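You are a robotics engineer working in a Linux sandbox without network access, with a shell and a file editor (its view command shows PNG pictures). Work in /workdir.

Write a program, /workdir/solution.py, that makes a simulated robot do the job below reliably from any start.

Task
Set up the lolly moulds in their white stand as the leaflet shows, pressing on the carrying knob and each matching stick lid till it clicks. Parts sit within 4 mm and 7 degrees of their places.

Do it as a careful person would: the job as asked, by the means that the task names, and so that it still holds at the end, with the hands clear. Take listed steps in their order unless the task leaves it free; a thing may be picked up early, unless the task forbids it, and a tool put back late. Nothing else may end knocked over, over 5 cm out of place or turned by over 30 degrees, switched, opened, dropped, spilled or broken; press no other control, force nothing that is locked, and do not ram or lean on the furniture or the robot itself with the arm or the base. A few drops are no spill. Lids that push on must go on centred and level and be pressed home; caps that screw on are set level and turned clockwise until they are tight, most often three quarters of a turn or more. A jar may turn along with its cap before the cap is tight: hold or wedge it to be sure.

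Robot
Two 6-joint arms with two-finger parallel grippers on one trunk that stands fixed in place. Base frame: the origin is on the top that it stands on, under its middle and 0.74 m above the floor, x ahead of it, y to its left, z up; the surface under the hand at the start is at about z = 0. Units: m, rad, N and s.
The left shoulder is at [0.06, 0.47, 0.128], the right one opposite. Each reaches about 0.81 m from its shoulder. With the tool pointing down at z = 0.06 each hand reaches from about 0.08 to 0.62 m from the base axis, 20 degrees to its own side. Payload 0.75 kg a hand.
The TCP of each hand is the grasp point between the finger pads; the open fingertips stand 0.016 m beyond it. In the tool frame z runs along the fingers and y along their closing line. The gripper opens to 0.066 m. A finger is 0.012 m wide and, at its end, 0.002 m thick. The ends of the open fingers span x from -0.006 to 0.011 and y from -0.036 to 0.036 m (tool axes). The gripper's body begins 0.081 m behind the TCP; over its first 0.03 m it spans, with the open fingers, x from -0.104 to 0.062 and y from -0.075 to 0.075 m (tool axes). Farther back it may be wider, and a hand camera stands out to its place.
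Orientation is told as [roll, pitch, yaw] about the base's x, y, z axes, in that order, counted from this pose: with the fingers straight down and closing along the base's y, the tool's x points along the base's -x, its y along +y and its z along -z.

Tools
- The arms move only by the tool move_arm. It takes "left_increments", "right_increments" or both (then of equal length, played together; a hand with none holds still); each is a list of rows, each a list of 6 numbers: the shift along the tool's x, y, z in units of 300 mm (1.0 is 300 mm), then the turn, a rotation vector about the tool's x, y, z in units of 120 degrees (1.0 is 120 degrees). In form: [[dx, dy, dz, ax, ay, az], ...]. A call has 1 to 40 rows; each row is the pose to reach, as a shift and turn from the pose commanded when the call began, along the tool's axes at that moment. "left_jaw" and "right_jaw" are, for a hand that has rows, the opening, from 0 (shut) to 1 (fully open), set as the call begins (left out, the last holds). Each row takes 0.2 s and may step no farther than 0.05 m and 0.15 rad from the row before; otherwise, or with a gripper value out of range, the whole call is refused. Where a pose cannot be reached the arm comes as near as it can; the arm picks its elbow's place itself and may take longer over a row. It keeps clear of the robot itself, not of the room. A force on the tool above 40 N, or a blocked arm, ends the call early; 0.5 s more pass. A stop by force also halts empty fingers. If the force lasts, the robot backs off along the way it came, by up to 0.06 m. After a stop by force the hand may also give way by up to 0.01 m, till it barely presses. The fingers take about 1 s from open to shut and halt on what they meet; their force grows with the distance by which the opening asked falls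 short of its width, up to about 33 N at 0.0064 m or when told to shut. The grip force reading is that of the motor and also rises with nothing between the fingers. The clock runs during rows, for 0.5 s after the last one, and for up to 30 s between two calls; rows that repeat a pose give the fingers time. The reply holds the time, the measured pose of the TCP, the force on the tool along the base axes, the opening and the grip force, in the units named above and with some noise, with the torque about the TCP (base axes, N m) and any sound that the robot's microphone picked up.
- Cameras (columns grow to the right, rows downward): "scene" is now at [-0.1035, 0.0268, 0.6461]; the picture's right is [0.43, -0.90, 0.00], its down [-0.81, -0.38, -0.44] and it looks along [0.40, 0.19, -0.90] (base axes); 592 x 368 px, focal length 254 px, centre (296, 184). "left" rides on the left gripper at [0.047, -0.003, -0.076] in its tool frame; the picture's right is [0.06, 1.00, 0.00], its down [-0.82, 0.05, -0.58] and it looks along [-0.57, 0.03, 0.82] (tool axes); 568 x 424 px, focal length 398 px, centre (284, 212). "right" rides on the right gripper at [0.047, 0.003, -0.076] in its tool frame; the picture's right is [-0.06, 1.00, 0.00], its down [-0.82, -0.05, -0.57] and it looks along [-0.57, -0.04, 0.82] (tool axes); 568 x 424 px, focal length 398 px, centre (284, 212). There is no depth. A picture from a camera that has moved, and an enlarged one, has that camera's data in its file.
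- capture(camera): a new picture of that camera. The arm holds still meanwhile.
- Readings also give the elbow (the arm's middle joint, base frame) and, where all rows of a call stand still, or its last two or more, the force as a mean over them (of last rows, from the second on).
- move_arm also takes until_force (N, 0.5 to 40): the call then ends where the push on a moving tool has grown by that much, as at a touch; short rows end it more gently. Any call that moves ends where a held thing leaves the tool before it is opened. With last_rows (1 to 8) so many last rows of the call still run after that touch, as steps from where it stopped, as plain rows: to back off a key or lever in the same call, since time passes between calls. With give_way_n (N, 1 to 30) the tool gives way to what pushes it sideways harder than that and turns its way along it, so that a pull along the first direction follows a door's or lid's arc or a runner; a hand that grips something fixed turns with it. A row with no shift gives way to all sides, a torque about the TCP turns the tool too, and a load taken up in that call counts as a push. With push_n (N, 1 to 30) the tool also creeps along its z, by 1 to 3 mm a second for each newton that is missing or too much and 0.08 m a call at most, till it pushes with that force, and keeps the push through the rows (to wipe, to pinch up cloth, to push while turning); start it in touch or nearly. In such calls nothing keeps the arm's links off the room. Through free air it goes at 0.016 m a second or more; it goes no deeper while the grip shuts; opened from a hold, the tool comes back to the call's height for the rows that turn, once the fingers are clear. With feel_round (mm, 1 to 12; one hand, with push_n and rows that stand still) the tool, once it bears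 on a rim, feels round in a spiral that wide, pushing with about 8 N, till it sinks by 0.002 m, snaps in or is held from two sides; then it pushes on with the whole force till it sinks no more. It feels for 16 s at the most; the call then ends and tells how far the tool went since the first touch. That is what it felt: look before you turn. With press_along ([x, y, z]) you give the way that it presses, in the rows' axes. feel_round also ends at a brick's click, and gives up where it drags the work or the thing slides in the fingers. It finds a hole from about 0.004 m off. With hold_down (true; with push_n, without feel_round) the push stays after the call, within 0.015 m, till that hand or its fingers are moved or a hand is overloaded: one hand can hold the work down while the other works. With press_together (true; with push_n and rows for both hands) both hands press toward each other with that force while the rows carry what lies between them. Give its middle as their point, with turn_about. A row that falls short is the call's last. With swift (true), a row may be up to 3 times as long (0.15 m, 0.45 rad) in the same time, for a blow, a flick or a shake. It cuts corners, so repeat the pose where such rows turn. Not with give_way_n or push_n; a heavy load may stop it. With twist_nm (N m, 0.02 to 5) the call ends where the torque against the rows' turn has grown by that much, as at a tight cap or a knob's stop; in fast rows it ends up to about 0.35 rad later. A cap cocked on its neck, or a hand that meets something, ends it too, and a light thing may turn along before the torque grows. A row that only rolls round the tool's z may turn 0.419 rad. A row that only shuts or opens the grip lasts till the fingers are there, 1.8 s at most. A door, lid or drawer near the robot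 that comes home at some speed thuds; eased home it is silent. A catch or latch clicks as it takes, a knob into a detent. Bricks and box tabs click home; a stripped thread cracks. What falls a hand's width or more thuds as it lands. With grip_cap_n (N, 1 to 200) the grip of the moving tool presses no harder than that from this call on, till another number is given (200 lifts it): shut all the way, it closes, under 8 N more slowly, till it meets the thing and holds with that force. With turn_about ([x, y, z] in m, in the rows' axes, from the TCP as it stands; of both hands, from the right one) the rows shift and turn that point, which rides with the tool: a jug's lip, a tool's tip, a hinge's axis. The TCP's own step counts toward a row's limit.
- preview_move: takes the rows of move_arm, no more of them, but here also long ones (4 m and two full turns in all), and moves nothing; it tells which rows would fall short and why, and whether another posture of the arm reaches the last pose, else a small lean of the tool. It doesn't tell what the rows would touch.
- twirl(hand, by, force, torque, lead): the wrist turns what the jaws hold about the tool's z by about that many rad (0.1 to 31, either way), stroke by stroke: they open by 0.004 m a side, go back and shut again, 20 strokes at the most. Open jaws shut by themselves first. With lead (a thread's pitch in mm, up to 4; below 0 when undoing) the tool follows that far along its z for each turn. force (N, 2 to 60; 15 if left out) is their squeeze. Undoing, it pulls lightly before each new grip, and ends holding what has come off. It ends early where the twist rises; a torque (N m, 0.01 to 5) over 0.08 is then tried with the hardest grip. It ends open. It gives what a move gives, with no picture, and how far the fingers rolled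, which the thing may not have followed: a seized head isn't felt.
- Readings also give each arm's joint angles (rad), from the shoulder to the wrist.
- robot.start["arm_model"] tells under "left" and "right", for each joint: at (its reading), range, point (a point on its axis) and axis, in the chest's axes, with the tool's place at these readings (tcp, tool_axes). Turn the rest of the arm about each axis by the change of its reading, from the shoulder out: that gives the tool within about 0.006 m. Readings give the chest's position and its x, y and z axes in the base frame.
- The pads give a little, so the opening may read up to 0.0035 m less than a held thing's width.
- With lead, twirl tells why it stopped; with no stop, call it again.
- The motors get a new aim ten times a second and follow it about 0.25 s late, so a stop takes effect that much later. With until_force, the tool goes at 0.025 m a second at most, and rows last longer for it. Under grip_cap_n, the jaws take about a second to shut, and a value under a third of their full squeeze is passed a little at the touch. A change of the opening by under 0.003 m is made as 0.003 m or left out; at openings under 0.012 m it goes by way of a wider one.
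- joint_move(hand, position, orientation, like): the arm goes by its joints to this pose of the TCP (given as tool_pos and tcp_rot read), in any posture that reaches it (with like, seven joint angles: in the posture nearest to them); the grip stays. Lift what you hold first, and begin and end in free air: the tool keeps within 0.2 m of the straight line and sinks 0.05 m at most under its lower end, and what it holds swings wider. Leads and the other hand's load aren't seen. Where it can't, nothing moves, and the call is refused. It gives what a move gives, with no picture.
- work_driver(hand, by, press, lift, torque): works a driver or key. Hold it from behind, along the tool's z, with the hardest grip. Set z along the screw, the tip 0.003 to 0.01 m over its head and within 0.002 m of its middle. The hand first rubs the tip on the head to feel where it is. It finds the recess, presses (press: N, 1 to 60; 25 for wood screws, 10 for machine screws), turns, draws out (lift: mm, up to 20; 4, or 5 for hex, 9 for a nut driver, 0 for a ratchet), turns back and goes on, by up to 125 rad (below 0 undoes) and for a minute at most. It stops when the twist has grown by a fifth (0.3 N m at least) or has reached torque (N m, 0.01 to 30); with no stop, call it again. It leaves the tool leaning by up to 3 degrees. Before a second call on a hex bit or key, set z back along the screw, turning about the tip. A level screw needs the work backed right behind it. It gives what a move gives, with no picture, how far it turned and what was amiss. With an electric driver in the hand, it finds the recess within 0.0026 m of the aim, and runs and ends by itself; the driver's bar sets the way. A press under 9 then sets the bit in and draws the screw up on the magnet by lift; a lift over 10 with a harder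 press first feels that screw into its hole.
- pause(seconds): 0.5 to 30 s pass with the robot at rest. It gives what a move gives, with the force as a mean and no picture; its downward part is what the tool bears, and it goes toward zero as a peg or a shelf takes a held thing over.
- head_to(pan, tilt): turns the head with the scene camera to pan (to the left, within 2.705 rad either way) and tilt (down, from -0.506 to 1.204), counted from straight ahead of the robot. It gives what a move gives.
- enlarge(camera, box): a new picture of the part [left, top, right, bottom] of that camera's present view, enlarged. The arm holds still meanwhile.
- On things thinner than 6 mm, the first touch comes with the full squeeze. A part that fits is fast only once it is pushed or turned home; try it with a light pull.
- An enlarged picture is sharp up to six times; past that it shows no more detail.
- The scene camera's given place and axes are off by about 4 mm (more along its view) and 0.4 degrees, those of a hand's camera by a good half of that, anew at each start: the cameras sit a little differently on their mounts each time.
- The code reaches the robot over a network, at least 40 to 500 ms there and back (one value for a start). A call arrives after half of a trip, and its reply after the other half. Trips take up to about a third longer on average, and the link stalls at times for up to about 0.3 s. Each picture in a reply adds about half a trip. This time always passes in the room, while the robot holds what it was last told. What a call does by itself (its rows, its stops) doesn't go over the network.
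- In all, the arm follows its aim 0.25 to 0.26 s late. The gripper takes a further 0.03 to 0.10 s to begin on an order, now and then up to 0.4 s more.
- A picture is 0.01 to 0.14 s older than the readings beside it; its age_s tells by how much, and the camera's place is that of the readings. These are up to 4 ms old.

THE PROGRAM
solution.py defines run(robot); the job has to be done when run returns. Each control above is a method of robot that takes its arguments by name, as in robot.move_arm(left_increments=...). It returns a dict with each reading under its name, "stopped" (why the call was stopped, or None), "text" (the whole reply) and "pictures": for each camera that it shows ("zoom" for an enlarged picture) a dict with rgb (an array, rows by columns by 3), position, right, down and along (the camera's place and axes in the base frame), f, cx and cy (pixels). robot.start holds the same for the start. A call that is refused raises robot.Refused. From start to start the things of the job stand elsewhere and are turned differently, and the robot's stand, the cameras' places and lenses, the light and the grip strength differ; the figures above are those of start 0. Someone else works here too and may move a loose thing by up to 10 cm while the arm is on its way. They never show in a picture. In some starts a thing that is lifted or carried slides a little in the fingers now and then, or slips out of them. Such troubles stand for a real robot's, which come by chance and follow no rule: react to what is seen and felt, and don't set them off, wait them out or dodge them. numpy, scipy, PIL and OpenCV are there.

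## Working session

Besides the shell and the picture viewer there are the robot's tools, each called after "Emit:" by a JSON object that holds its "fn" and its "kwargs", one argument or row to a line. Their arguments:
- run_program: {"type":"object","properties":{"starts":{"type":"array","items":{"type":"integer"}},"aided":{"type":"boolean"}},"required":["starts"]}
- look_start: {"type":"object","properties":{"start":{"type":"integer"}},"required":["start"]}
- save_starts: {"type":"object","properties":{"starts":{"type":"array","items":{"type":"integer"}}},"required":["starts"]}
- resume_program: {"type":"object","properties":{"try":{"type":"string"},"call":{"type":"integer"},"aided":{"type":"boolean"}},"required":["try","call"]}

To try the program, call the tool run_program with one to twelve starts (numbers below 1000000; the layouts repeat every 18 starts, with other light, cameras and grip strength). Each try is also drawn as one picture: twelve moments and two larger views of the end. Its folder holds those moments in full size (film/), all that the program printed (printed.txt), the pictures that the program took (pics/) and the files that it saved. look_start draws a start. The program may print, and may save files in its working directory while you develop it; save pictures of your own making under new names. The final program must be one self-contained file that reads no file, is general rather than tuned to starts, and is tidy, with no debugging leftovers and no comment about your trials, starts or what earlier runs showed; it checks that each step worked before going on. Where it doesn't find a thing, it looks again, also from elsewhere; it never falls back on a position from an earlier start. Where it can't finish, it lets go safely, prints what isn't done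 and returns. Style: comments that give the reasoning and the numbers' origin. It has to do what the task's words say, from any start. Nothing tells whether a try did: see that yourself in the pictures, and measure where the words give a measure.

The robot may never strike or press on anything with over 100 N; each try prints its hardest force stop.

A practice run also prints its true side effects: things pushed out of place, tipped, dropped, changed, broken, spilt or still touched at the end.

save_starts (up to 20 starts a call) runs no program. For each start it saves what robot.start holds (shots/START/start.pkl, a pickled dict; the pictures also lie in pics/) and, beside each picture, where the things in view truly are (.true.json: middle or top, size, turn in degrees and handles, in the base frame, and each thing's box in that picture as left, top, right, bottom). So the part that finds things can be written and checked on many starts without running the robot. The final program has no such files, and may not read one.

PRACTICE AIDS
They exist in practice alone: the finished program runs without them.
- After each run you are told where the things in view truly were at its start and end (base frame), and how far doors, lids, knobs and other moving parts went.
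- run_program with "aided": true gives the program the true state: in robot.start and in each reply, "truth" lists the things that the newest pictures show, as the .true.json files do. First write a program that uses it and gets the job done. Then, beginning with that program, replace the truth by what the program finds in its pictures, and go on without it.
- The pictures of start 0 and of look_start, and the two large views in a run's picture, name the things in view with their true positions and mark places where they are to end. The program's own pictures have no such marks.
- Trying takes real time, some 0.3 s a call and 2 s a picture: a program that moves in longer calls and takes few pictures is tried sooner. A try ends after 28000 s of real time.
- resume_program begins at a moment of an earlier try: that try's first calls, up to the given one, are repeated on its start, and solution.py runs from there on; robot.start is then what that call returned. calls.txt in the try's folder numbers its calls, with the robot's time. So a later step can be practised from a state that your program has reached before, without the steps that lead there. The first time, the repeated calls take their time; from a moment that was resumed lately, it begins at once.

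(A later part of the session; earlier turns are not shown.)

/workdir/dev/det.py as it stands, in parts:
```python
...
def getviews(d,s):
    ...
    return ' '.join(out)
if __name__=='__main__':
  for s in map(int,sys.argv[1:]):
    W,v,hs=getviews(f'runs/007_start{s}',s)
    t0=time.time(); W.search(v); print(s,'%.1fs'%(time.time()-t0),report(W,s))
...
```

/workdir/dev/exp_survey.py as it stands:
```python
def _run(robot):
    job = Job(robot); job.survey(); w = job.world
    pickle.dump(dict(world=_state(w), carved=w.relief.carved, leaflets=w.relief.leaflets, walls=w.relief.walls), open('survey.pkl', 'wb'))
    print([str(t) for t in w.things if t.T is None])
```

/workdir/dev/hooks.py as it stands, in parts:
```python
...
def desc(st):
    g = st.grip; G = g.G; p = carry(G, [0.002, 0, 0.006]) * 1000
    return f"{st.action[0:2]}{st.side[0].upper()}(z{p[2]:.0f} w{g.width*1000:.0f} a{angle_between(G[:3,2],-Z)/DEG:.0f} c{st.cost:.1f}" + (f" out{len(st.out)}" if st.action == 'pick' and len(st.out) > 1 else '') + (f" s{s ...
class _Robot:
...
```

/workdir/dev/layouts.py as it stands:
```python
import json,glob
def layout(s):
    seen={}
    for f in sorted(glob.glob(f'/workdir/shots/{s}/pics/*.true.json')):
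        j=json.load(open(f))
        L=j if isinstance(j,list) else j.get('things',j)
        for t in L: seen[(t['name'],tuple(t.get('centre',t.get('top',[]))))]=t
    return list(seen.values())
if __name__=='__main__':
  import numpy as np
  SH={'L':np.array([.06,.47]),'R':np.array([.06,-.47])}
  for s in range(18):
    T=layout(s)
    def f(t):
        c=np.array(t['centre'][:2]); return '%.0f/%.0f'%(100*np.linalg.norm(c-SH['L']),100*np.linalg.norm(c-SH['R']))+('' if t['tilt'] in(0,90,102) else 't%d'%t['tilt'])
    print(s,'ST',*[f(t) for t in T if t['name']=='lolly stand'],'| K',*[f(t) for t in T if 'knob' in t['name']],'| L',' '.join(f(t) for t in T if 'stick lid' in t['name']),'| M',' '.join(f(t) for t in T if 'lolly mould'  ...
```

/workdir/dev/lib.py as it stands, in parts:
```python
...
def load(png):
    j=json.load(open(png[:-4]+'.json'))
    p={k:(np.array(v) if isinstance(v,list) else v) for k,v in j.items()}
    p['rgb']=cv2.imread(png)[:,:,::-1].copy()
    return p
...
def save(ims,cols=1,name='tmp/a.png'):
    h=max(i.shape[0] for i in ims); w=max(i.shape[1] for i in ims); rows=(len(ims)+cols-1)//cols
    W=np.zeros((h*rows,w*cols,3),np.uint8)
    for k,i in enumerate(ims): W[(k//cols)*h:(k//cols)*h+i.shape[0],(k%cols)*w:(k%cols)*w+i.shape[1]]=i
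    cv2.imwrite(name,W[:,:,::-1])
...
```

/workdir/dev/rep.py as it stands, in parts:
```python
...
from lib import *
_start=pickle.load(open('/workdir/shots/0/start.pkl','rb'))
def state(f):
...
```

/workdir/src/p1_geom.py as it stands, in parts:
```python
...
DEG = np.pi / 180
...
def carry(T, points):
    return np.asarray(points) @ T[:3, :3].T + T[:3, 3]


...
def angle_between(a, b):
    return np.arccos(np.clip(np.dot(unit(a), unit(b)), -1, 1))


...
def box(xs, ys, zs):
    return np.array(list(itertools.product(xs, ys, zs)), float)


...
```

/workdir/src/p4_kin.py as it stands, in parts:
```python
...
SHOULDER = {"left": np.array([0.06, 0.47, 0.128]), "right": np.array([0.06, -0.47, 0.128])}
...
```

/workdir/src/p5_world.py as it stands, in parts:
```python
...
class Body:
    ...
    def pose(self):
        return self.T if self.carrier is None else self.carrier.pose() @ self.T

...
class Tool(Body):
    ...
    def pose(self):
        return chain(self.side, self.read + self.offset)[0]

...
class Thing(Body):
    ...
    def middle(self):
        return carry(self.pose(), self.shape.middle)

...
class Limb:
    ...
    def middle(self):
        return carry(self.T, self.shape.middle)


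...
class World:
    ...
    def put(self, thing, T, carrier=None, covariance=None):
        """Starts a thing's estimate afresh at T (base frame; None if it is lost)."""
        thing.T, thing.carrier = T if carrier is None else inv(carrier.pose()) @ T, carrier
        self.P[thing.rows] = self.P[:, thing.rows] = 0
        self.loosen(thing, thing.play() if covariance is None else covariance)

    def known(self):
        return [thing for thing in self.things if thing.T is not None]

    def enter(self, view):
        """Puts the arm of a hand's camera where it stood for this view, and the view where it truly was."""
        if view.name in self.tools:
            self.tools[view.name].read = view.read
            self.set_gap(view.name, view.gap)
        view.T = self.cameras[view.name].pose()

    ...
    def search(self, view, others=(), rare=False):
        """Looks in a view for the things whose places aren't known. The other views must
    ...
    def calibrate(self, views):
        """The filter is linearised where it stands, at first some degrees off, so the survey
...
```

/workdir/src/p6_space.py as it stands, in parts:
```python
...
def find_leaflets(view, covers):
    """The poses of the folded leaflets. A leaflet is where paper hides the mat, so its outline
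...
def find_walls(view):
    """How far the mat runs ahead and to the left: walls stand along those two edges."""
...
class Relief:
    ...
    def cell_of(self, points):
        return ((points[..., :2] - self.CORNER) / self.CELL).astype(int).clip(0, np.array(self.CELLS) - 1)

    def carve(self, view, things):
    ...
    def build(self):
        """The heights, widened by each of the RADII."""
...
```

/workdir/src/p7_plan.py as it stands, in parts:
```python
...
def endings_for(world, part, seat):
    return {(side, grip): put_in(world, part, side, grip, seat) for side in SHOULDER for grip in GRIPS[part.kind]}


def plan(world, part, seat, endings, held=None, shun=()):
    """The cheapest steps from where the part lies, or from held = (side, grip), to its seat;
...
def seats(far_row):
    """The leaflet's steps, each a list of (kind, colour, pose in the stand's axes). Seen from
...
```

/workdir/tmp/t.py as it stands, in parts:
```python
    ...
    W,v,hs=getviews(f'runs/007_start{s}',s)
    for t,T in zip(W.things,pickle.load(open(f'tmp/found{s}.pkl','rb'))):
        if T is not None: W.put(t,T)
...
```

Emit:
{"fn": "run_program", "kwargs": {
  "starts": [9,10,11,12,13,14,15,16,17]
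}}

```text
start 9: the program ran to its end; ended at 39 s after 21 calls; force stops 0; side effects: none; picture: runs/014_start9/film.png
truly, at the start (base frame, m): lolly stand middle [0.37, -0.017, 0.032], turned -173.0 degrees; pink lolly mould middle [0.073, 0.247, 0.043], turned -139.0 degrees; yellow lolly mould middle [0.057, 0.324, 0.043], turned 93.0 degrees; teal lolly mould middle [0.325, 0.125, 0.043], turned -107.0 degrees; teal lolly mould middle [0.158, 0.288, 0.043], turned -106.0 degrees; yellow lolly mould middle [0.432, 0.157, 0.043], turned -33.0 degrees; pink lolly mould middle [0.22, 0.026, 0.043], turned 21.0 degrees; pink stick lid middle [0.204, -0.283, 0.017], turned -27.0 degrees; yellow stick lid middle [0.116, -0.111, 0.017], turned 53.0 degrees; teal stick lid middle [0.105, 0.121, 0.017], turned 170.0 degrees; teal stick lid middle [0.32, -0.211, 0.015], turned 88.0 degrees; yellow stick lid middle [0.161, 0.022, 0.017], turned -14.0 degrees; pink stick lid middle [0.372, -0.294, 0.017], turned -50.0 degrees; carrying knob middle [0.274, -0.288, 0.013], turned 47.0 degrees; drying holder middle [0.289, -0.164, 0.035], turned -88.0 degrees; lolly set leaflet middle [0.583, 0.041, 0.133], turned -91.0 degrees
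truly, at the end (base frame, m): lolly stand middle [0.37, -0.017, 0.032], turned -173.0 degrees; pink lolly mould middle [0.073, 0.247, 0.043], turned -139.0 degrees; yellow lolly mould middle [0.057, 0.324, 0.043], turned 93.0 degrees; teal lolly mould middle [0.325, 0.125, 0.043], turned -107.0 degrees; teal lolly mould middle [0.158, 0.288, 0.043], turned -106.0 degrees; yellow lolly mould middle [0.432, 0.157, 0.043], turned -33.0 degrees; pink lolly mould middle [0.22, 0.026, 0.043], turned 21.0 degrees; pink stick lid middle [0.204, -0.283, 0.017], turned -27.0 degrees; yellow stick lid middle [0.116, -0.111, 0.017], turned 53.0 degrees; teal stick lid middle [0.105, 0.121, 0.017], turned 170.0 degrees; teal stick lid middle [0.32, -0.211, 0.015], turned 88.0 degrees; yellow stick lid middle [0.161, 0.022, 0.017], turned -14.0 degrees; pink stick lid middle [0.372, -0.294, 0.017], turned -50.0 degrees; carrying knob middle [0.274, -0.288, 0.013], turned 47.0 degrees; guide post middle [0.363, -0.438, 0.099], turned -90.0 degrees; guide post middle [0.363, -0.502, 0.099], turned -90.0 degrees
[]

start 10: the program ran to its end; ended at 36 s after 21 calls; force stops 0; side effects: none; picture: runs/014_start10/film.png
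truly, at the start (base frame, m): lolly stand middle [0.36, 0.091, 0.032], turned 153.0 degrees; pink lolly mould middle [0.202, 0.202, 0.043], turned 70.0 degrees; yellow lolly mould middle [0.198, 0.104, 0.043], turned -47.0 degrees; teal lolly mould middle [0.261, 0.288, 0.043], turned -36.0 degrees; teal lolly mould middle [0.557, 0.262, 0.043], turned -75.0 degrees; yellow lolly mould middle [0.329, 0.286, 0.043], turned -65.0 degrees; pink lolly mould middle [0.4, 0.275, 0.043], turned -34.0 degrees; pink stick lid middle [0.178, -0.246, 0.017], turned 159.0 degrees; yellow stick lid middle [0.411, -0.225, 0.017], turned 176.0 degrees; teal stick lid middle [0.137, -0.157, 0.017], turned -115.0 degrees; teal stick lid middle [0.456, -0.149, 0.017], turned -52.0 degrees; yellow stick lid middle [0.116, -0.043, 0.017], turned 106.0 degrees; pink stick lid middle [0.334, -0.11, 0.064], turned 20.0 degrees; carrying knob middle [0.296, -0.228, 0.014], turned 48.0 degrees; drying holder middle [0.314, -0.117, 0.035], turned -70.0 degrees; lolly set leaflet middle [0.632, -0.018, 0.133], turned -91.0 degrees
truly, at the end (base frame, m): lolly stand middle [0.36, 0.091, 0.032], turned 153.0 degrees; pink lolly mould middle [0.202, 0.202, 0.043], turned 70.0 degrees; yellow lolly mould middle [0.198, 0.104, 0.043], turned -47.0 degrees; teal lolly mould middle [0.261, 0.288, 0.043], turned -36.0 degrees; teal lolly mould middle [0.557, 0.262, 0.043], turned -75.0 degrees; yellow lolly mould middle [0.329, 0.286, 0.043], turned -65.0 degrees; pink lolly mould middle [0.4, 0.275, 0.043], turned -34.0 degrees; pink stick lid middle [0.178, -0.246, 0.017], turned 159.0 degrees; yellow stick lid middle [0.411, -0.225, 0.017], turned 176.0 degrees; teal stick lid middle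 [0.137, -0.157, 0.017], turned -115.0 degrees; teal stick lid middle [0.456, -0.149, 0.017], turned -52.0 degrees; yellow stick lid middle [0.116, -0.043, 0.017], turned 106.0 degrees; pink stick lid middle [0.334, -0.11, 0.064], turned 20.0 degrees; carrying knob middle [0.296, -0.228, 0.014], turned 48.0 degrees; guide post middle [0.413, -0.452, 0.099], turned -90.0 degrees; guide post middle [0.413, -0.388, 0.099], turned -90.0 degrees
[]

start 11: the program ran to its end; ended at 42 s after 21 calls; force stops 0; side effects: none; picture: runs/014_start11/film.png
truly, at the start (base frame, m): lolly stand middle [0.113, 0.164, 0.032], turned 172.0 degrees; pink lolly mould middle [0.246, 0.088, 0.043], turned 179.0 degrees; yellow lolly mould middle [0.185, -0.081, 0.043], turned 138.0 degrees; teal lolly mould middle [0.413, 0.309, 0.043], turned 11.0 degrees; teal lolly mould middle [0.112, 0.028, 0.043], turned 128.0 degrees; yellow lolly mould middle [0.391, 0.235, 0.043], turned -37.0 degrees; pink lolly mould middle [0.266, 0.212, 0.043], turned -54.0 degrees; pink stick lid middle [0.381, 0.089, 0.017], turned -145.0 degrees; yellow stick lid middle [0.421, -0.009, 0.017], turned 163.0 degrees; teal stick lid middle [0.094, -0.163, 0.017], turned 177.0 degrees; teal stick lid middle [0.279, -0.106, 0.015], turned -137.0 degrees; yellow stick lid middle [0.252, -0.278, 0.017], turned -35.0 degrees; pink stick lid middle [0.449, -0.238, 0.017], turned 170.0 degrees; carrying knob middle [0.379, -0.252, 0.013], turned -103.0 degrees; drying holder middle [0.308, -0.17, 0.035], turned -90.0 degrees; lolly set leaflet middle [0.577, 0.02, 0.133], turned -90.0 degrees
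truly, at the end (base frame, m): lolly stand middle [0.113, 0.164, 0.032], turned 172.0 degrees; pink lolly mould middle [0.246, 0.088, 0.043], turned 179.0 degrees; yellow lolly mould middle [0.185, -0.081, 0.043], turned 138.0 degrees; teal lolly mould middle [0.413, 0.309, 0.043], turned 11.0 degrees; teal lolly mould middle [0.112, 0.028, 0.043], turned 128.0 degrees; yellow lolly mould middle [0.391, 0.235, 0.043], turned -37.0 degrees; pink lolly mould middle [0.266, 0.212, 0.043], turned -54.0 degrees; pink stick lid middle [0.381, 0.089, 0.017], turned -145.0 degrees; yellow stick lid middle [0.421, -0.009, 0.017], turned 163.0 degrees; teal stick lid middle [0.094, -0.163, 0.017], turned 177.0 degrees; teal stick lid middle [0.279, -0.106, 0.015], turned -137.0 degrees; yellow stick lid middle [0.252, -0.278, 0.017], turned -35.0 degrees; pink stick lid middle [0.449, -0.238, 0.017], turned 170.0 degrees; carrying knob middle [0.379, -0.252, 0.013], turned -103.0 degrees; guide post middle [0.363, -0.438, 0.099], turned -90.0 degrees; guide post middle [0.363, -0.502, 0.099], turned -90.0 degrees
[]

start 12: the program ran to its end; ended at 41 s after 21 calls; force stops 0; side effects: none; picture: runs/014_start12/film.png
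truly, at the start (base frame, m): lolly stand middle [0.282, -0.019, 0.032], turned 96.0 degrees; pink lolly mould middle [0.275, 0.166, 0.043], turned 61.0 degrees; yellow lolly mould middle [0.105, 0.204, 0.043], turned -57.0 degrees; teal lolly mould middle [0.288, 0.289, 0.043], turned 127.0 degrees; teal lolly mould middle [0.13, 0.049, 0.043], turned 46.0 degrees; yellow lolly mould middle [0.424, 0.01, 0.043], turned 77.0 degrees; pink lolly mould middle [0.18, 0.282, 0.043], turned 139.0 degrees; pink stick lid middle [0.288, -0.268, 0.017], turned -48.0 degrees; yellow stick lid middle [0.415, -0.258, 0.017], turned 35.0 degrees; teal stick lid middle [0.171, -0.1, 0.017], turned -25.0 degrees; teal stick lid middle [0.32, -0.35, 0.017], turned -159.0 degrees; yellow stick lid middle [0.183, -0.31, 0.017], turned 168.0 degrees; pink stick lid middle [0.122, -0.233, 0.017], turned -26.0 degrees; carrying knob middle [0.201, -0.264, 0.013], turned -65.0 degrees; drying holder middle [0.296, -0.174, 0.035], turned -87.0 degrees; lolly set leaflet middle [0.584, 0.031, 0.133], turned -90.0 degrees
truly, at the end (base frame, m): lolly stand middle [0.282, -0.019, 0.032], turned 96.0 degrees; pink lolly mould middle [0.275, 0.166, 0.043], turned 61.0 degrees; yellow lolly mould middle [0.105, 0.204, 0.043], turned -57.0 degrees; teal lolly mould middle [0.288, 0.289, 0.043], turned 127.0 degrees; teal lolly mould middle [0.13, 0.049, 0.043], turned 46.0 degrees; yellow lolly mould middle [0.424, 0.01, 0.043], turned 77.0 degrees; pink lolly mould middle [0.18, 0.282, 0.043], turned 139.0 degrees; pink stick lid middle [0.288, -0.268, 0.017], turned -48.0 degrees; yellow stick lid middle [0.415, -0.258, 0.017], turned 35.0 degrees; teal stick lid middle [0.171,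 -0.1, 0.017], turned -25.0 degrees; teal stick lid middle [0.32, -0.35, 0.017], turned -159.0 degrees; yellow stick lid middle [0.183, -0.31, 0.017], turned 168.0 degrees; pink stick lid middle [0.122, -0.233, 0.017], turned -26.0 degrees; carrying knob middle [0.201, -0.264, 0.013], turned -65.0 degrees; guide post middle [0.363, -0.438, 0.099], turned -90.0 degrees; guide post middle [0.363, -0.502, 0.099], turned -90.0 degrees
[]

start 13: the program ran to its end; ended at 38 s after 21 calls; force stops 0; side effects: none; picture: runs/014_start13/film.png
truly, at the start (base frame, m): lolly stand middle [0.379, 0.212, 0.032], turned -156.0 degrees; pink lolly mould middle [0.147, 0.309, 0.043], turned 96.0 degrees; yellow lolly mould middle [0.1, 0.186, 0.043], turned -80.0 degrees; teal lolly mould middle [0.255, 0.06, 0.043], turned 85.0 degrees; teal lolly mould middle [0.155, 0.113, 0.043], turned 26.0 degrees; yellow lolly mould middle [0.27, 0.414, 0.043], turned -141.0 degrees; pink lolly mould middle [0.422, 0.399, 0.043], turned -176.0 degrees; pink stick lid middle [0.471, -0.047, 0.014], turned -161.0 degrees; yellow stick lid middle [0.372, -0.22, 0.017], turned -99.0 degrees; teal stick lid middle [0.329, -0.278, 0.017], turned -73.0 degrees; teal stick lid middle [0.456, -0.21, 0.017], turned -140.0 degrees; yellow stick lid middle [0.194, -0.015, 0.017], turned 4.0 degrees; pink stick lid middle [0.326, -0.041, 0.017], turned 66.0 degrees; carrying knob middle [0.282, -0.185, 0.014], turned -18.0 degrees; drying holder middle [0.338, -0.122, 0.035], turned -93.0 degrees; lolly set leaflet middle [0.617, 0.052, 0.133], turned -93.0 degrees
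truly, at the end (base frame, m): lolly stand middle [0.379, 0.212, 0.032], turned -156.0 degrees; pink lolly mould middle [0.147, 0.309, 0.043], turned 96.0 degrees; yellow lolly mould middle [0.1, 0.186, 0.043], turned -80.0 degrees; teal lolly mould middle [0.255, 0.06, 0.043], turned 85.0 degrees; teal lolly mould middle [0.155, 0.113, 0.043], turned 26.0 degrees; yellow lolly mould middle [0.27, 0.414, 0.043], turned -141.0 degrees; pink lolly mould middle [0.422, 0.399, 0.043], turned -176.0 degrees; pink stick lid middle [0.471, -0.047, 0.014], turned -161.0 degrees; yellow stick lid middle [0.372, -0.22, 0.017], turned -99.0 degrees; teal stick lid middle [0.329, -0.278, 0.017], turned -73.0 degrees; teal stick lid middle [0.456, -0.21, 0.017], turned -140.0 degrees; yellow stick lid middle [0.194, -0.015, 0.017], turned 4.0 degrees; pink stick lid middle [0.326, -0.041, 0.017], turned 66.0 degrees; carrying knob middle [0.282, -0.185, 0.014], turned -18.0 degrees; guide post middle [0.413, -0.452, 0.099], turned -90.0 degrees; guide post middle [0.413, -0.388, 0.099], turned -90.0 degrees
[]

start 14: the program ran to its end; ended at 43 s after 21 calls; force stops 0; side effects: none; picture: runs/014_start14/film.png
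truly, at the start (base frame, m): lolly stand middle [0.215, 0.151, 0.032], turned -27.0 degrees; pink lolly mould middle [0.364, 0.306, 0.043], turned -97.0 degrees; yellow lolly mould middle [0.438, 0.407, 0.043], turned -149.0 degrees; teal lolly mould middle [0.364, 0.227, 0.043], turned 2.0 degrees; teal lolly mould middle [0.636, 0.431, 0.043], turned -171.0 degrees; yellow lolly mould middle [0.375, 0.365, 0.043], turned -166.0 degrees; pink lolly mould middle [0.369, 0.122, 0.043], turned -36.0 degrees; pink stick lid middle [0.168, -0.004, 0.017], turned 130.0 degrees; yellow stick lid middle [0.461, 0.054, 0.017], turned 23.0 degrees; teal stick lid middle [0.282, -0.088, 0.015], turned 128.0 degrees; teal stick lid middle [0.231, -0.131, 0.017], turned -13.0 degrees; yellow stick lid middle [0.387, 0.061, 0.017], turned 96.0 degrees; pink stick lid middle [0.423, -0.142, 0.017], turned 167.0 degrees; carrying knob middle [0.493, -0.186, 0.014], turned -174.0 degrees; drying holder middle [0.35, -0.024, 0.035], turned -89.0 degrees; guide post middle [0.413, -0.288, 0.099], turned -90.0 degrees
truly, at the end (base frame, m): lolly stand middle [0.215, 0.151, 0.032], turned -27.0 degrees; pink lolly mould middle [0.364, 0.306, 0.043], turned -97.0 degrees; yellow lolly mould middle [0.438, 0.407, 0.043], turned -149.0 degrees; teal lolly mould middle [0.364, 0.227, 0.043], turned 2.0 degrees; teal lolly mould middle [0.636, 0.431, 0.043], turned -171.0 degrees; yellow lolly mould middle [0.375, 0.365, 0.043], turned -166.0 degrees; pink lolly mould middle [0.369, 0.122, 0.043], turned -36.0 degrees; pink stick lid middle [0.168, -0.004, 0.017], turned 130.0 degrees; yellow stick lid middle [0.461, 0.054, 0.017], turned 23.0 degrees; teal stick lid middle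 [0.282, -0.088, 0.015], turned 128.0 degrees; teal stick lid middle [0.231, -0.131, 0.017], turned -13.0 degrees; yellow stick lid middle [0.387, 0.061, 0.017], turned 96.0 degrees; pink stick lid middle [0.423, -0.142, 0.017], turned 167.0 degrees; carrying knob middle [0.493, -0.186, 0.014], turned -174.0 degrees; guide post middle [0.413, -0.352, 0.099], turned -90.0 degrees; guide post middle [0.413, -0.288, 0.099], turned -90.0 degrees
[]

start 15: the program ran to its end; ended at 40 s after 21 calls; force stops 0; side effects: none; picture: runs/014_start15/film.png
truly, at the start (base frame, m): lolly stand middle [0.414, 0.222, 0.032], turned -174.0 degrees; pink lolly mould middle [0.29, 0.448, 0.043], turned 75.0 degrees; yellow lolly mould middle [0.259, 0.158, 0.043], turned 119.0 degrees; teal lolly mould middle [0.446, 0.489, 0.043], turned -174.0 degrees; teal lolly mould middle [0.397, 0.389, 0.043], turned -6.0 degrees; yellow lolly mould middle [0.173, 0.255, 0.043], turned -9.0 degrees; pink lolly mould middle [0.328, 0.358, 0.043], turned -25.0 degrees; pink stick lid middle [0.208, 0.034, 0.017], turned -2.0 degrees; yellow stick lid middle [0.196, 0.186, 0.017], turned -18.0 degrees; teal stick lid middle [0.265, 0.231, 0.017], turned -91.0 degrees; teal stick lid middle [0.248, -0.13, 0.017], turned -139.0 degrees; yellow stick lid middle [0.496, 0.052, 0.017], turned -46.0 degrees; pink stick lid middle [0.446, -0.143, 0.017], turned 153.0 degrees; carrying knob middle [0.356, -0.132, 0.014], turned -93.0 degrees; guide post middle [0.413, -0.352, 0.099], turned -90.0 degrees; press base middle [0.353, -0.55, 0.02], turned -90.0 degrees
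truly, at the end (base frame, m): lolly stand middle [0.414, 0.222, 0.032], turned -174.0 degrees; pink lolly mould middle [0.29, 0.448, 0.043], turned 75.0 degrees; yellow lolly mould middle [0.259, 0.158, 0.043], turned 119.0 degrees; teal lolly mould middle [0.446, 0.489, 0.043], turned -174.0 degrees; teal lolly mould middle [0.397, 0.389, 0.043], turned -6.0 degrees; yellow lolly mould middle [0.173, 0.255, 0.043], turned -9.0 degrees; pink lolly mould middle [0.328, 0.358, 0.043], turned -25.0 degrees; pink stick lid middle [0.208, 0.034, 0.017], turned -2.0 degrees; yellow stick lid middle [0.196, 0.186, 0.017], turned -18.0 degrees; teal stick lid middle [0.265, 0.231, 0.017], turned -91.0 degrees; teal stick lid middle [0.248, -0.13, 0.017], turned -139.0 degrees; yellow stick lid middle [0.496, 0.052, 0.017], turned -46.0 degrees; pink stick lid middle [0.446, -0.143, 0.017], turned 153.0 degrees; carrying knob middle [0.356, -0.132, 0.014], turned -93.0 degrees; guide post middle [0.413, -0.352, 0.099], turned -90.0 degrees; guide post middle [0.413, -0.288, 0.099], turned -90.0 degrees
[]

start 16: the program ran to its end; ended at 36 s after 21 calls; force stops 0; side effects: none; picture: runs/014_start16/film.png
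truly, at the start (base frame, m): lolly stand middle [0.418, 0.089, 0.032], turned -172.0 degrees; pink lolly mould middle [0.277, 0.329, 0.043], turned 122.0 degrees; yellow lolly mould middle [0.109, 0.133, 0.043], turned 12.0 degrees; teal lolly mould middle [0.601, 0.327, 0.043], turned -132.0 degrees; teal lolly mould middle [0.433, 0.288, 0.043], turned 121.0 degrees; yellow lolly mould middle [0.486, 0.222, 0.043], turned -172.0 degrees; pink lolly mould middle [0.186, 0.056, 0.043], turned -87.0 degrees; pink stick lid middle [0.223, 0.165, 0.017], turned -169.0 degrees; yellow stick lid middle [0.405, -0.234, 0.017], turned -113.0 degrees; teal stick lid middle [0.238, -0.018, 0.017], turned 1.0 degrees; teal stick lid middle [0.48, -0.061, 0.017], turned 65.0 degrees; yellow stick lid middle [0.405, -0.03, 0.016], turned 91.0 degrees; pink stick lid middle [0.264, -0.234, 0.017], turned -142.0 degrees; carrying knob middle [0.092, -0.081, 0.014], turned -103.0 degrees; drying holder middle [0.358, -0.12, 0.035], turned -90.0 degrees; guide post middle [0.413, -0.388, 0.099], turned -90.0 degrees
truly, at the end (base frame, m): lolly stand middle [0.418, 0.089, 0.032], turned -172.0 degrees; pink lolly mould middle [0.277, 0.329, 0.043], turned 122.0 degrees; yellow lolly mould middle [0.109, 0.133, 0.043], turned 12.0 degrees; teal lolly mould middle [0.601, 0.327, 0.043], turned -132.0 degrees; teal lolly mould middle [0.433, 0.288, 0.043], turned 121.0 degrees; yellow lolly mould middle [0.486, 0.222, 0.043], turned -172.0 degrees; pink lolly mould middle [0.186, 0.056, 0.043], turned -87.0 degrees; pink stick lid middle [0.223, 0.165, 0.017], turned -169.0 degrees; yellow stick lid middle [0.405, -0.234, 0.017], turned -113.0 degrees; teal stick lid middle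 [0.238, -0.018, 0.017], turned 1.0 degrees; teal stick lid middle [0.48, -0.061, 0.017], turned 65.0 degrees; yellow stick lid middle [0.405, -0.03, 0.016], turned 91.0 degrees; pink stick lid middle [0.264, -0.234, 0.017], turned -142.0 degrees; carrying knob middle [0.092, -0.081, 0.014], turned -103.0 degrees; guide post middle [0.413, -0.452, 0.099], turned -90.0 degrees; guide post middle [0.413, -0.388, 0.099], turned -90.0 degrees
[]

start 17: the program ran to its end; ended at 38 s after 21 calls; force stops 0; side effects: none; picture: runs/014_start17/film.png
truly, at the start (base frame, m): lolly stand middle [0.39, 0.099, 0.032], turned 88.0 degrees; pink lolly mould middle [0.37, 0.405, 0.043], turned -93.0 degrees; yellow lolly mould middle [0.144, 0.227, 0.043], turned -159.0 degrees; teal lolly mould middle [0.174, 0.378, 0.043], turned -119.0 degrees; teal lolly mould middle [0.261, 0.262, 0.043], turned -115.0 degrees; yellow lolly mould middle [0.465, 0.382, 0.043], turned -98.0 degrees; pink lolly mould middle [0.344, 0.252, 0.043], turned -8.0 degrees; pink stick lid middle [0.264, -0.201, 0.017], turned 104.0 degrees; yellow stick lid middle [0.47, -0.14, 0.015], turned 121.0 degrees; teal stick lid middle [0.161, -0.117, 0.017], turned -67.0 degrees; teal stick lid middle [0.395, -0.155, 0.017], turned -103.0 degrees; yellow stick lid middle [0.23, 0.183, 0.017], turned 133.0 degrees; pink stick lid middle [0.159, 0.028, 0.017], turned 143.0 degrees; carrying knob middle [0.4, -0.215, 0.013], turned -58.0 degrees; guide post middle [0.413, -0.402, 0.099], turned -90.0 degrees; guide post middle [0.413, -0.338, 0.099], turned -90.0 degrees
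truly, at the end (base frame, m): lolly stand middle [0.39, 0.099, 0.032], turned 88.0 degrees; pink lolly mould middle [0.37, 0.405, 0.043], turned -93.0 degrees; yellow lolly mould middle [0.144, 0.227, 0.043], turned -159.0 degrees; teal lolly mould middle [0.174, 0.378, 0.043], turned -119.0 degrees; teal lolly mould middle [0.261, 0.262, 0.043], turned -115.0 degrees; yellow lolly mould middle [0.465, 0.382, 0.043], turned -98.0 degrees; pink lolly mould middle [0.344, 0.252, 0.043], turned -8.0 degrees; pink stick lid middle [0.264, -0.201, 0.017], turned 104.0 degrees; yellow stick lid middle [0.47, -0.14, 0.015], turned 121.0 degrees; teal stick lid middle [0.161, -0.117, 0.017], turned -67.0 degrees; teal stick lid middle [0.395, -0.155, 0.017], turned -103.0 degrees; yellow stick lid middle [0.23, 0.183, 0.017], turned 133.0 degrees; pink stick lid middle [0.159, 0.028, 0.017], turned 143.0 degrees; carrying knob middle [0.4, -0.215, 0.013], turned -58.0 degrees; guide post middle [0.413, -0.402, 0.099], turned -90.0 degrees; guide post middle [0.413, -0.338, 0.099], turned -90.0 degrees
[]
```

```bash
cd /workdir; mkdir -p tmp/w; for s in 9 10 11 12 13 14 15 16 17; do cp runs/014_start$s/survey.pkl tmp/w/$s.pkl; done
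cat > dev/mkworld.py <<'EOF'
import sys; sys.path[:0]=['dev']
from det import *
def _state(w): return dict(P=w.P.astype(np.float32), mounts=w.mounts, bodies=[(None if b.T is None else b.T.copy(), w.bodies.index(b.carrier) if b.carrier else None) for b in w.bodies], tools={s: (t.read.copy(), t.offset.copy()) for s, t in w.tools.items()})
for s in map(int,sys.argv[1:]):
    W,v,hs=getviews(f'runs/007_start{s}',s)
    for t,T in zip(W.things,pickle.load(open(f'tmp/found{s}.pkl','rb'))):
        if T is not None: W.put(t,T)
    W.calibrate([v]+hs)
    for h in hs: W.search(h,[v]+hs)
    W.enter(v); W.relief.leaflets=find_leaflets(v,W.known()); W.relief.walls=find_walls(v)
    for h in [v]+hs: W.enter(h); W.relief.carve(h,W.known())
    print(s,[str(t) for t in W.things if t.T is None])
    pickle.dump(dict(world=_state(W), carved=W.relief.carved, leaflets=W.relief.leaflets, walls=W.relief.walls),open(f'tmp/w/{s}.pkl','wb'))
EOF
cat > dev/plantest.py <<'EOF'
import sys,time; sys.path[:0]=['dev']
from lib import *
_start=pickle.load(open('/workdir/shots/0/start.pkl','rb'))
def world(s):
    D=pickle.load(open(f'tmp/w/{s}.pkl' if not isinstance(s,str) else s,'rb')); W=World(_start); S=D['world']; W.P=S['P'].astype(float); W.mounts=S['mounts']
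    for b,(T,c) in zip(W.bodies,S['bodies']): b.T=T; b.carrier=None if c is None else W.bodies[c]
    for h,(r,o) in S['tools'].items(): W.tools[h].read=r; W.tools[h].offset=o
    W.relief.carved,W.relief.leaflets,W.relief.walls=D['carved'],D['leaflets'],D['walls']
    return W
def desc(st):
    g=st.grip; G=g.G; p=carry(G,[0.002,0,0.006])*1000
    return f"{st.action[0:2]}{st.side[0].upper()}(z{p[2]:.0f} w{g.width*1000:.0f} a{angle_between(G[:3,2],-Z)/DEG:.0f} c{st.cost:.1f}"+(f" out{len(st.out)}" if st.action=='pick' and len(st.out)>1 else '')+(f" s{st.short*1000:.0f}" if st.action=='put' and st.short else '')+')'
def topview(W,box=(-0.05,0.7,-0.45,0.55),k=900):
    h,w=int((box[1]-box[0])*k),int((box[3]-box[2])*k); W.relief.build()
    x,y=np.meshgrid(box[1]-np.arange(h)/k,box[3]-np.arange(w)/k,indexing='ij'); c=W.relief.cell_of(np.dstack([x,y])); H=W.relief.heights[c[...,0],c[...,1],0]
    im=np.where(H<0,30,80+np.clip(H,0,.27)*500).astype(np.uint8); im=np.dstack([im]*3).copy()
    col=dict(white=(255,255,255),teal=(0,200,200),yellow=(240,220,0),pink=(255,120,160),wood=(200,130,50))
    for t in W.known():
        for cs in t.shape.corners:
            p=carry(t.pose(),cs); uv=np.c_[(box[3]-p[:,1])*k,(box[1]-p[:,0])*k].astype(np.int32); cv2.polylines(im,[cv2.convexHull(uv)],True,col[t.colour],1)
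    return im
if __name__=='__main__':
  for s in map(int,sys.argv[1:]):
    W=world(s); S=W.stand.pose(); far=1 if (S[:3,1]@(S[:3,3]-SHOULDER['left']))>0 else -1
    print('START',s); t00=time.time(); n=0
    for group in seats(far):
        group.sort(key=lambda g:-np.linalg.norm((S@g[2])[:3,3]-SHOULDER['left']))
        for kind,col,T in group:
            best=None; t0=time.time(); loose=[t for t in W.known() if t.kind is kind and t.colour==col and t.carrier is None]
            E=endings_for(W,loose[0],S@T)
            for part in loose:
                p=plan(W,part,S@T,E)
                if p and (best is None or sum(x.cost for x in p)<best[0]): best=(sum(x.cost for x in p),part,p)
            if best is None: print('  NONE',kind.name,col,'%.1fs'%(time.time()-t0),sum(e is not None for e in E.values()),[t.middle()[:2] for t in loose]); W.put(loose[0],S@T,W.stand); continue
            n+=len(best[2])-2
            if best[0]>(4.5 if kind is mould_kind else 11): print('  ',best[1],'%.1fs'%(time.time()-t0),*map(desc,best[2]))
            W.put(best[1],S@T,W.stand)
    print('  handovers',n,'%.0fs'%(time.time()-t00))
EOF
export OMP_NUM_THREADS=1 OPENBLAS_NUM_THREADS=1
(python3 dev/mkworld.py 0 1 2 3 & python3 dev/mkworld.py 4 5 6 7 8; wait)
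(python3 dev/plantest.py 0 1 2 3 4 5 6 7 8 > tmp/p1.txt & python3 dev/plantest.py 9 10 11 12 13 14 15 16 17 > tmp/p2.txt; wait); cat tmp/p1.txt tmp/p2.txt
```

```text
0 []
1 []
2 []
3 []
4 []
5 []
6 []
7 []
8 []
START 0
  NONE knob white 2.2s 14 [array([0.46, 0.1 ])]
  NONE lid yellow 1.7s 14 [array([0.33, 0.09])]
  handovers 5 27s
START 1
   teal mould 2.8s piR(z76 w24 a45 c3.6 out2) puR(z76 w24 a45 c1.9)
  handovers 7 42s
START 2
   yellow lid 2.4s piL(z-27 w11 a135 c2.2) taR(z2 w54 a90 c5.3) taL(z17 w11 a0 c3.4) puL(z17 w11 a0 c0.9)
  handovers 8 31s
START 3
   pink mould 3.3s piR(z76 w48 a45 c3.6 out2) puR(z76 w48 a45 c2.4)
   teal mould 3.0s piL(z75 w24 a30 c2.2 out2) puL(z75 w24 a30 c2.4)
   pink mould 4.8s piL(z75 w24 a30 c2.2 out2) puL(z75 w24 a30 c3.0 s12)
  NONE lid teal 1.9s 34 [array([ 0.26, -0.14])]
  handovers 6 39s
START 4
   teal lid 2.6s piL(z-27 w11 a135 c5.3) taR(z2 w54 a90 c5.3) taL(z17 w11 a0 c3.4) puL(z17 w11 a0 c0.9)
  NONE lid teal 1.2s 24 [array([0.5 , 0.07])]
  handovers 7 27s
START 5
  handovers 7 30s
START 6
   teal mould 5.8s piL(z28 w46 a45 c3.4 out2) taR(z75 w48 a30 c4.4) puR(z75 w48 a30 c1.9)
  handovers 7 36s
START 7
  NONE lid teal 1.8s 28 [array([0.27, 0.1 ])]
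   yellow lid 2.3s piL(z-27 w11 a135 c4.6) taR(z2 w54 a90 c5.3) taL(z17 w11 a0 c3.4) puL(z17 w11 a0 c0.9)
  handovers 7 29s
START 8
  NONE lid yellow 1.8s 14 [array([ 0.3 , -0.17]), array([ 0.38, -0.18])]
  NONE lid yellow 1.1s 14 [array([ 0.38, -0.18])]
  handovers 5 26s
START 9
   teal mould 2.8s piL(z24 w22 a45 c3.3 out2) taR(z75 w24 a15 c3.9) puR(z75 w24 a15 c0.9)
   yellow mould 2.9s piL(z75 w24 a30 c2.6 out2) puL(z75 w24 a30 c4.2)
   yellow mould 2.9s piL(z76 w24 a45 c3.2 out2) puL(z76 w24 a45 c4.0)
   pink lid 4.5s piR(z-27 w11 a135 c4.0) taL(z2 w54 a90 c5.3) taR(z17 w11 a0 c3.4) puR(z17 w11 a0 c0.9)
  handovers 9 33s
START 10
  handovers 6 27s
START 11
   yellow mould 3.3s piL(z75 w24 a15 c1.6 out2) puL(z75 w24 a15 c3.0)
  NONE mould teal 2.9s 0 [array([0.41, 0.31])]
  NONE lid teal 0.8s 0 [array([ 0.28, -0.11])]
  handovers 6 28s
START 12
   pink mould 8.0s piR(z75 w48 a30 c3.3 out2) puR(z75 w48 a30 c1.7)
   yellow mould 4.1s piL(z75 w24 a15 c1.7 out2) puL(z75 w24 a15 c3.5)
   teal mould 3.2s piL(z75 w24 a30 c2.3 out2) puL(z75 w24 a30 c2.5)
  handovers 7 46s
START 13
  NONE knob white 1.6s 14 [array([ 0.28, -0.19])]
  NONE lid pink 1.4s 24 [array([ 0.47, -0.05])]
  handovers 5 25s
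START 14
   teal mould 3.3s piL(z76 w24 a45 c3.4 out2) puL(z76 w24 a45 c3.9 s12)
  NONE lid yellow 2.7s 14 [array([0.46, 0.06])]
  handovers 6 39s
START 15
   yellow lid 1.4s piL(z-27 w11 a135 c5.5) taR(z2 w54 a90 c5.3) taL(z17 w11 a0 c3.4) puL(z17 w11 a0 c0.9)
   teal lid 2.4s piL(z-27 w11 a135 c2.3) taR(z2 w54 a90 c5.3) taL(z17 w11 a0 c3.4) puL(z17 w11 a0 c0.9)
  handovers 9 28s
START 16
   teal mould 2.7s piL(z24 w22 a60 c3.5 out2) taR(z76 w24 a45 c4.5) puR(z76 w24 a45 c3.0)
   yellow mould 2.4s piL(z75 w24 a15 c1.6 out2) puL(z75 w24 a15 c3.0)
  NONE lid teal 0.3s 0 [array([ 0.24, -0.02]), array([ 0.48, -0.07])]
  NONE lid teal 1.2s 28 [array([ 0.48, -0.07])]
  handovers 6 24s
START 17
   pink mould 2.8s piL(z75 w24 a15 c1.9 out2) puL(z75 w24 a15 c6.0 s24)
  handovers 7 24s
```

```bash
cd /workdir; cat > tmp/tv.py <<'EOF'
import sys; sys.path[:0]=['dev']
from plantest import *
ims=[]
for s in map(int,sys.argv[1:]):
    im=topview(world(s),box=(0.0,0.66,-0.36,0.36),k=720); cv2.putText(im,str(s),(5,20),0,0.7,(255,0,0),2); ims.append(im)
save(ims,3)
EOF
python3 tmp/tv.py 0 3 4 7 8 11 13 14 16
```

```text
(no output)
```

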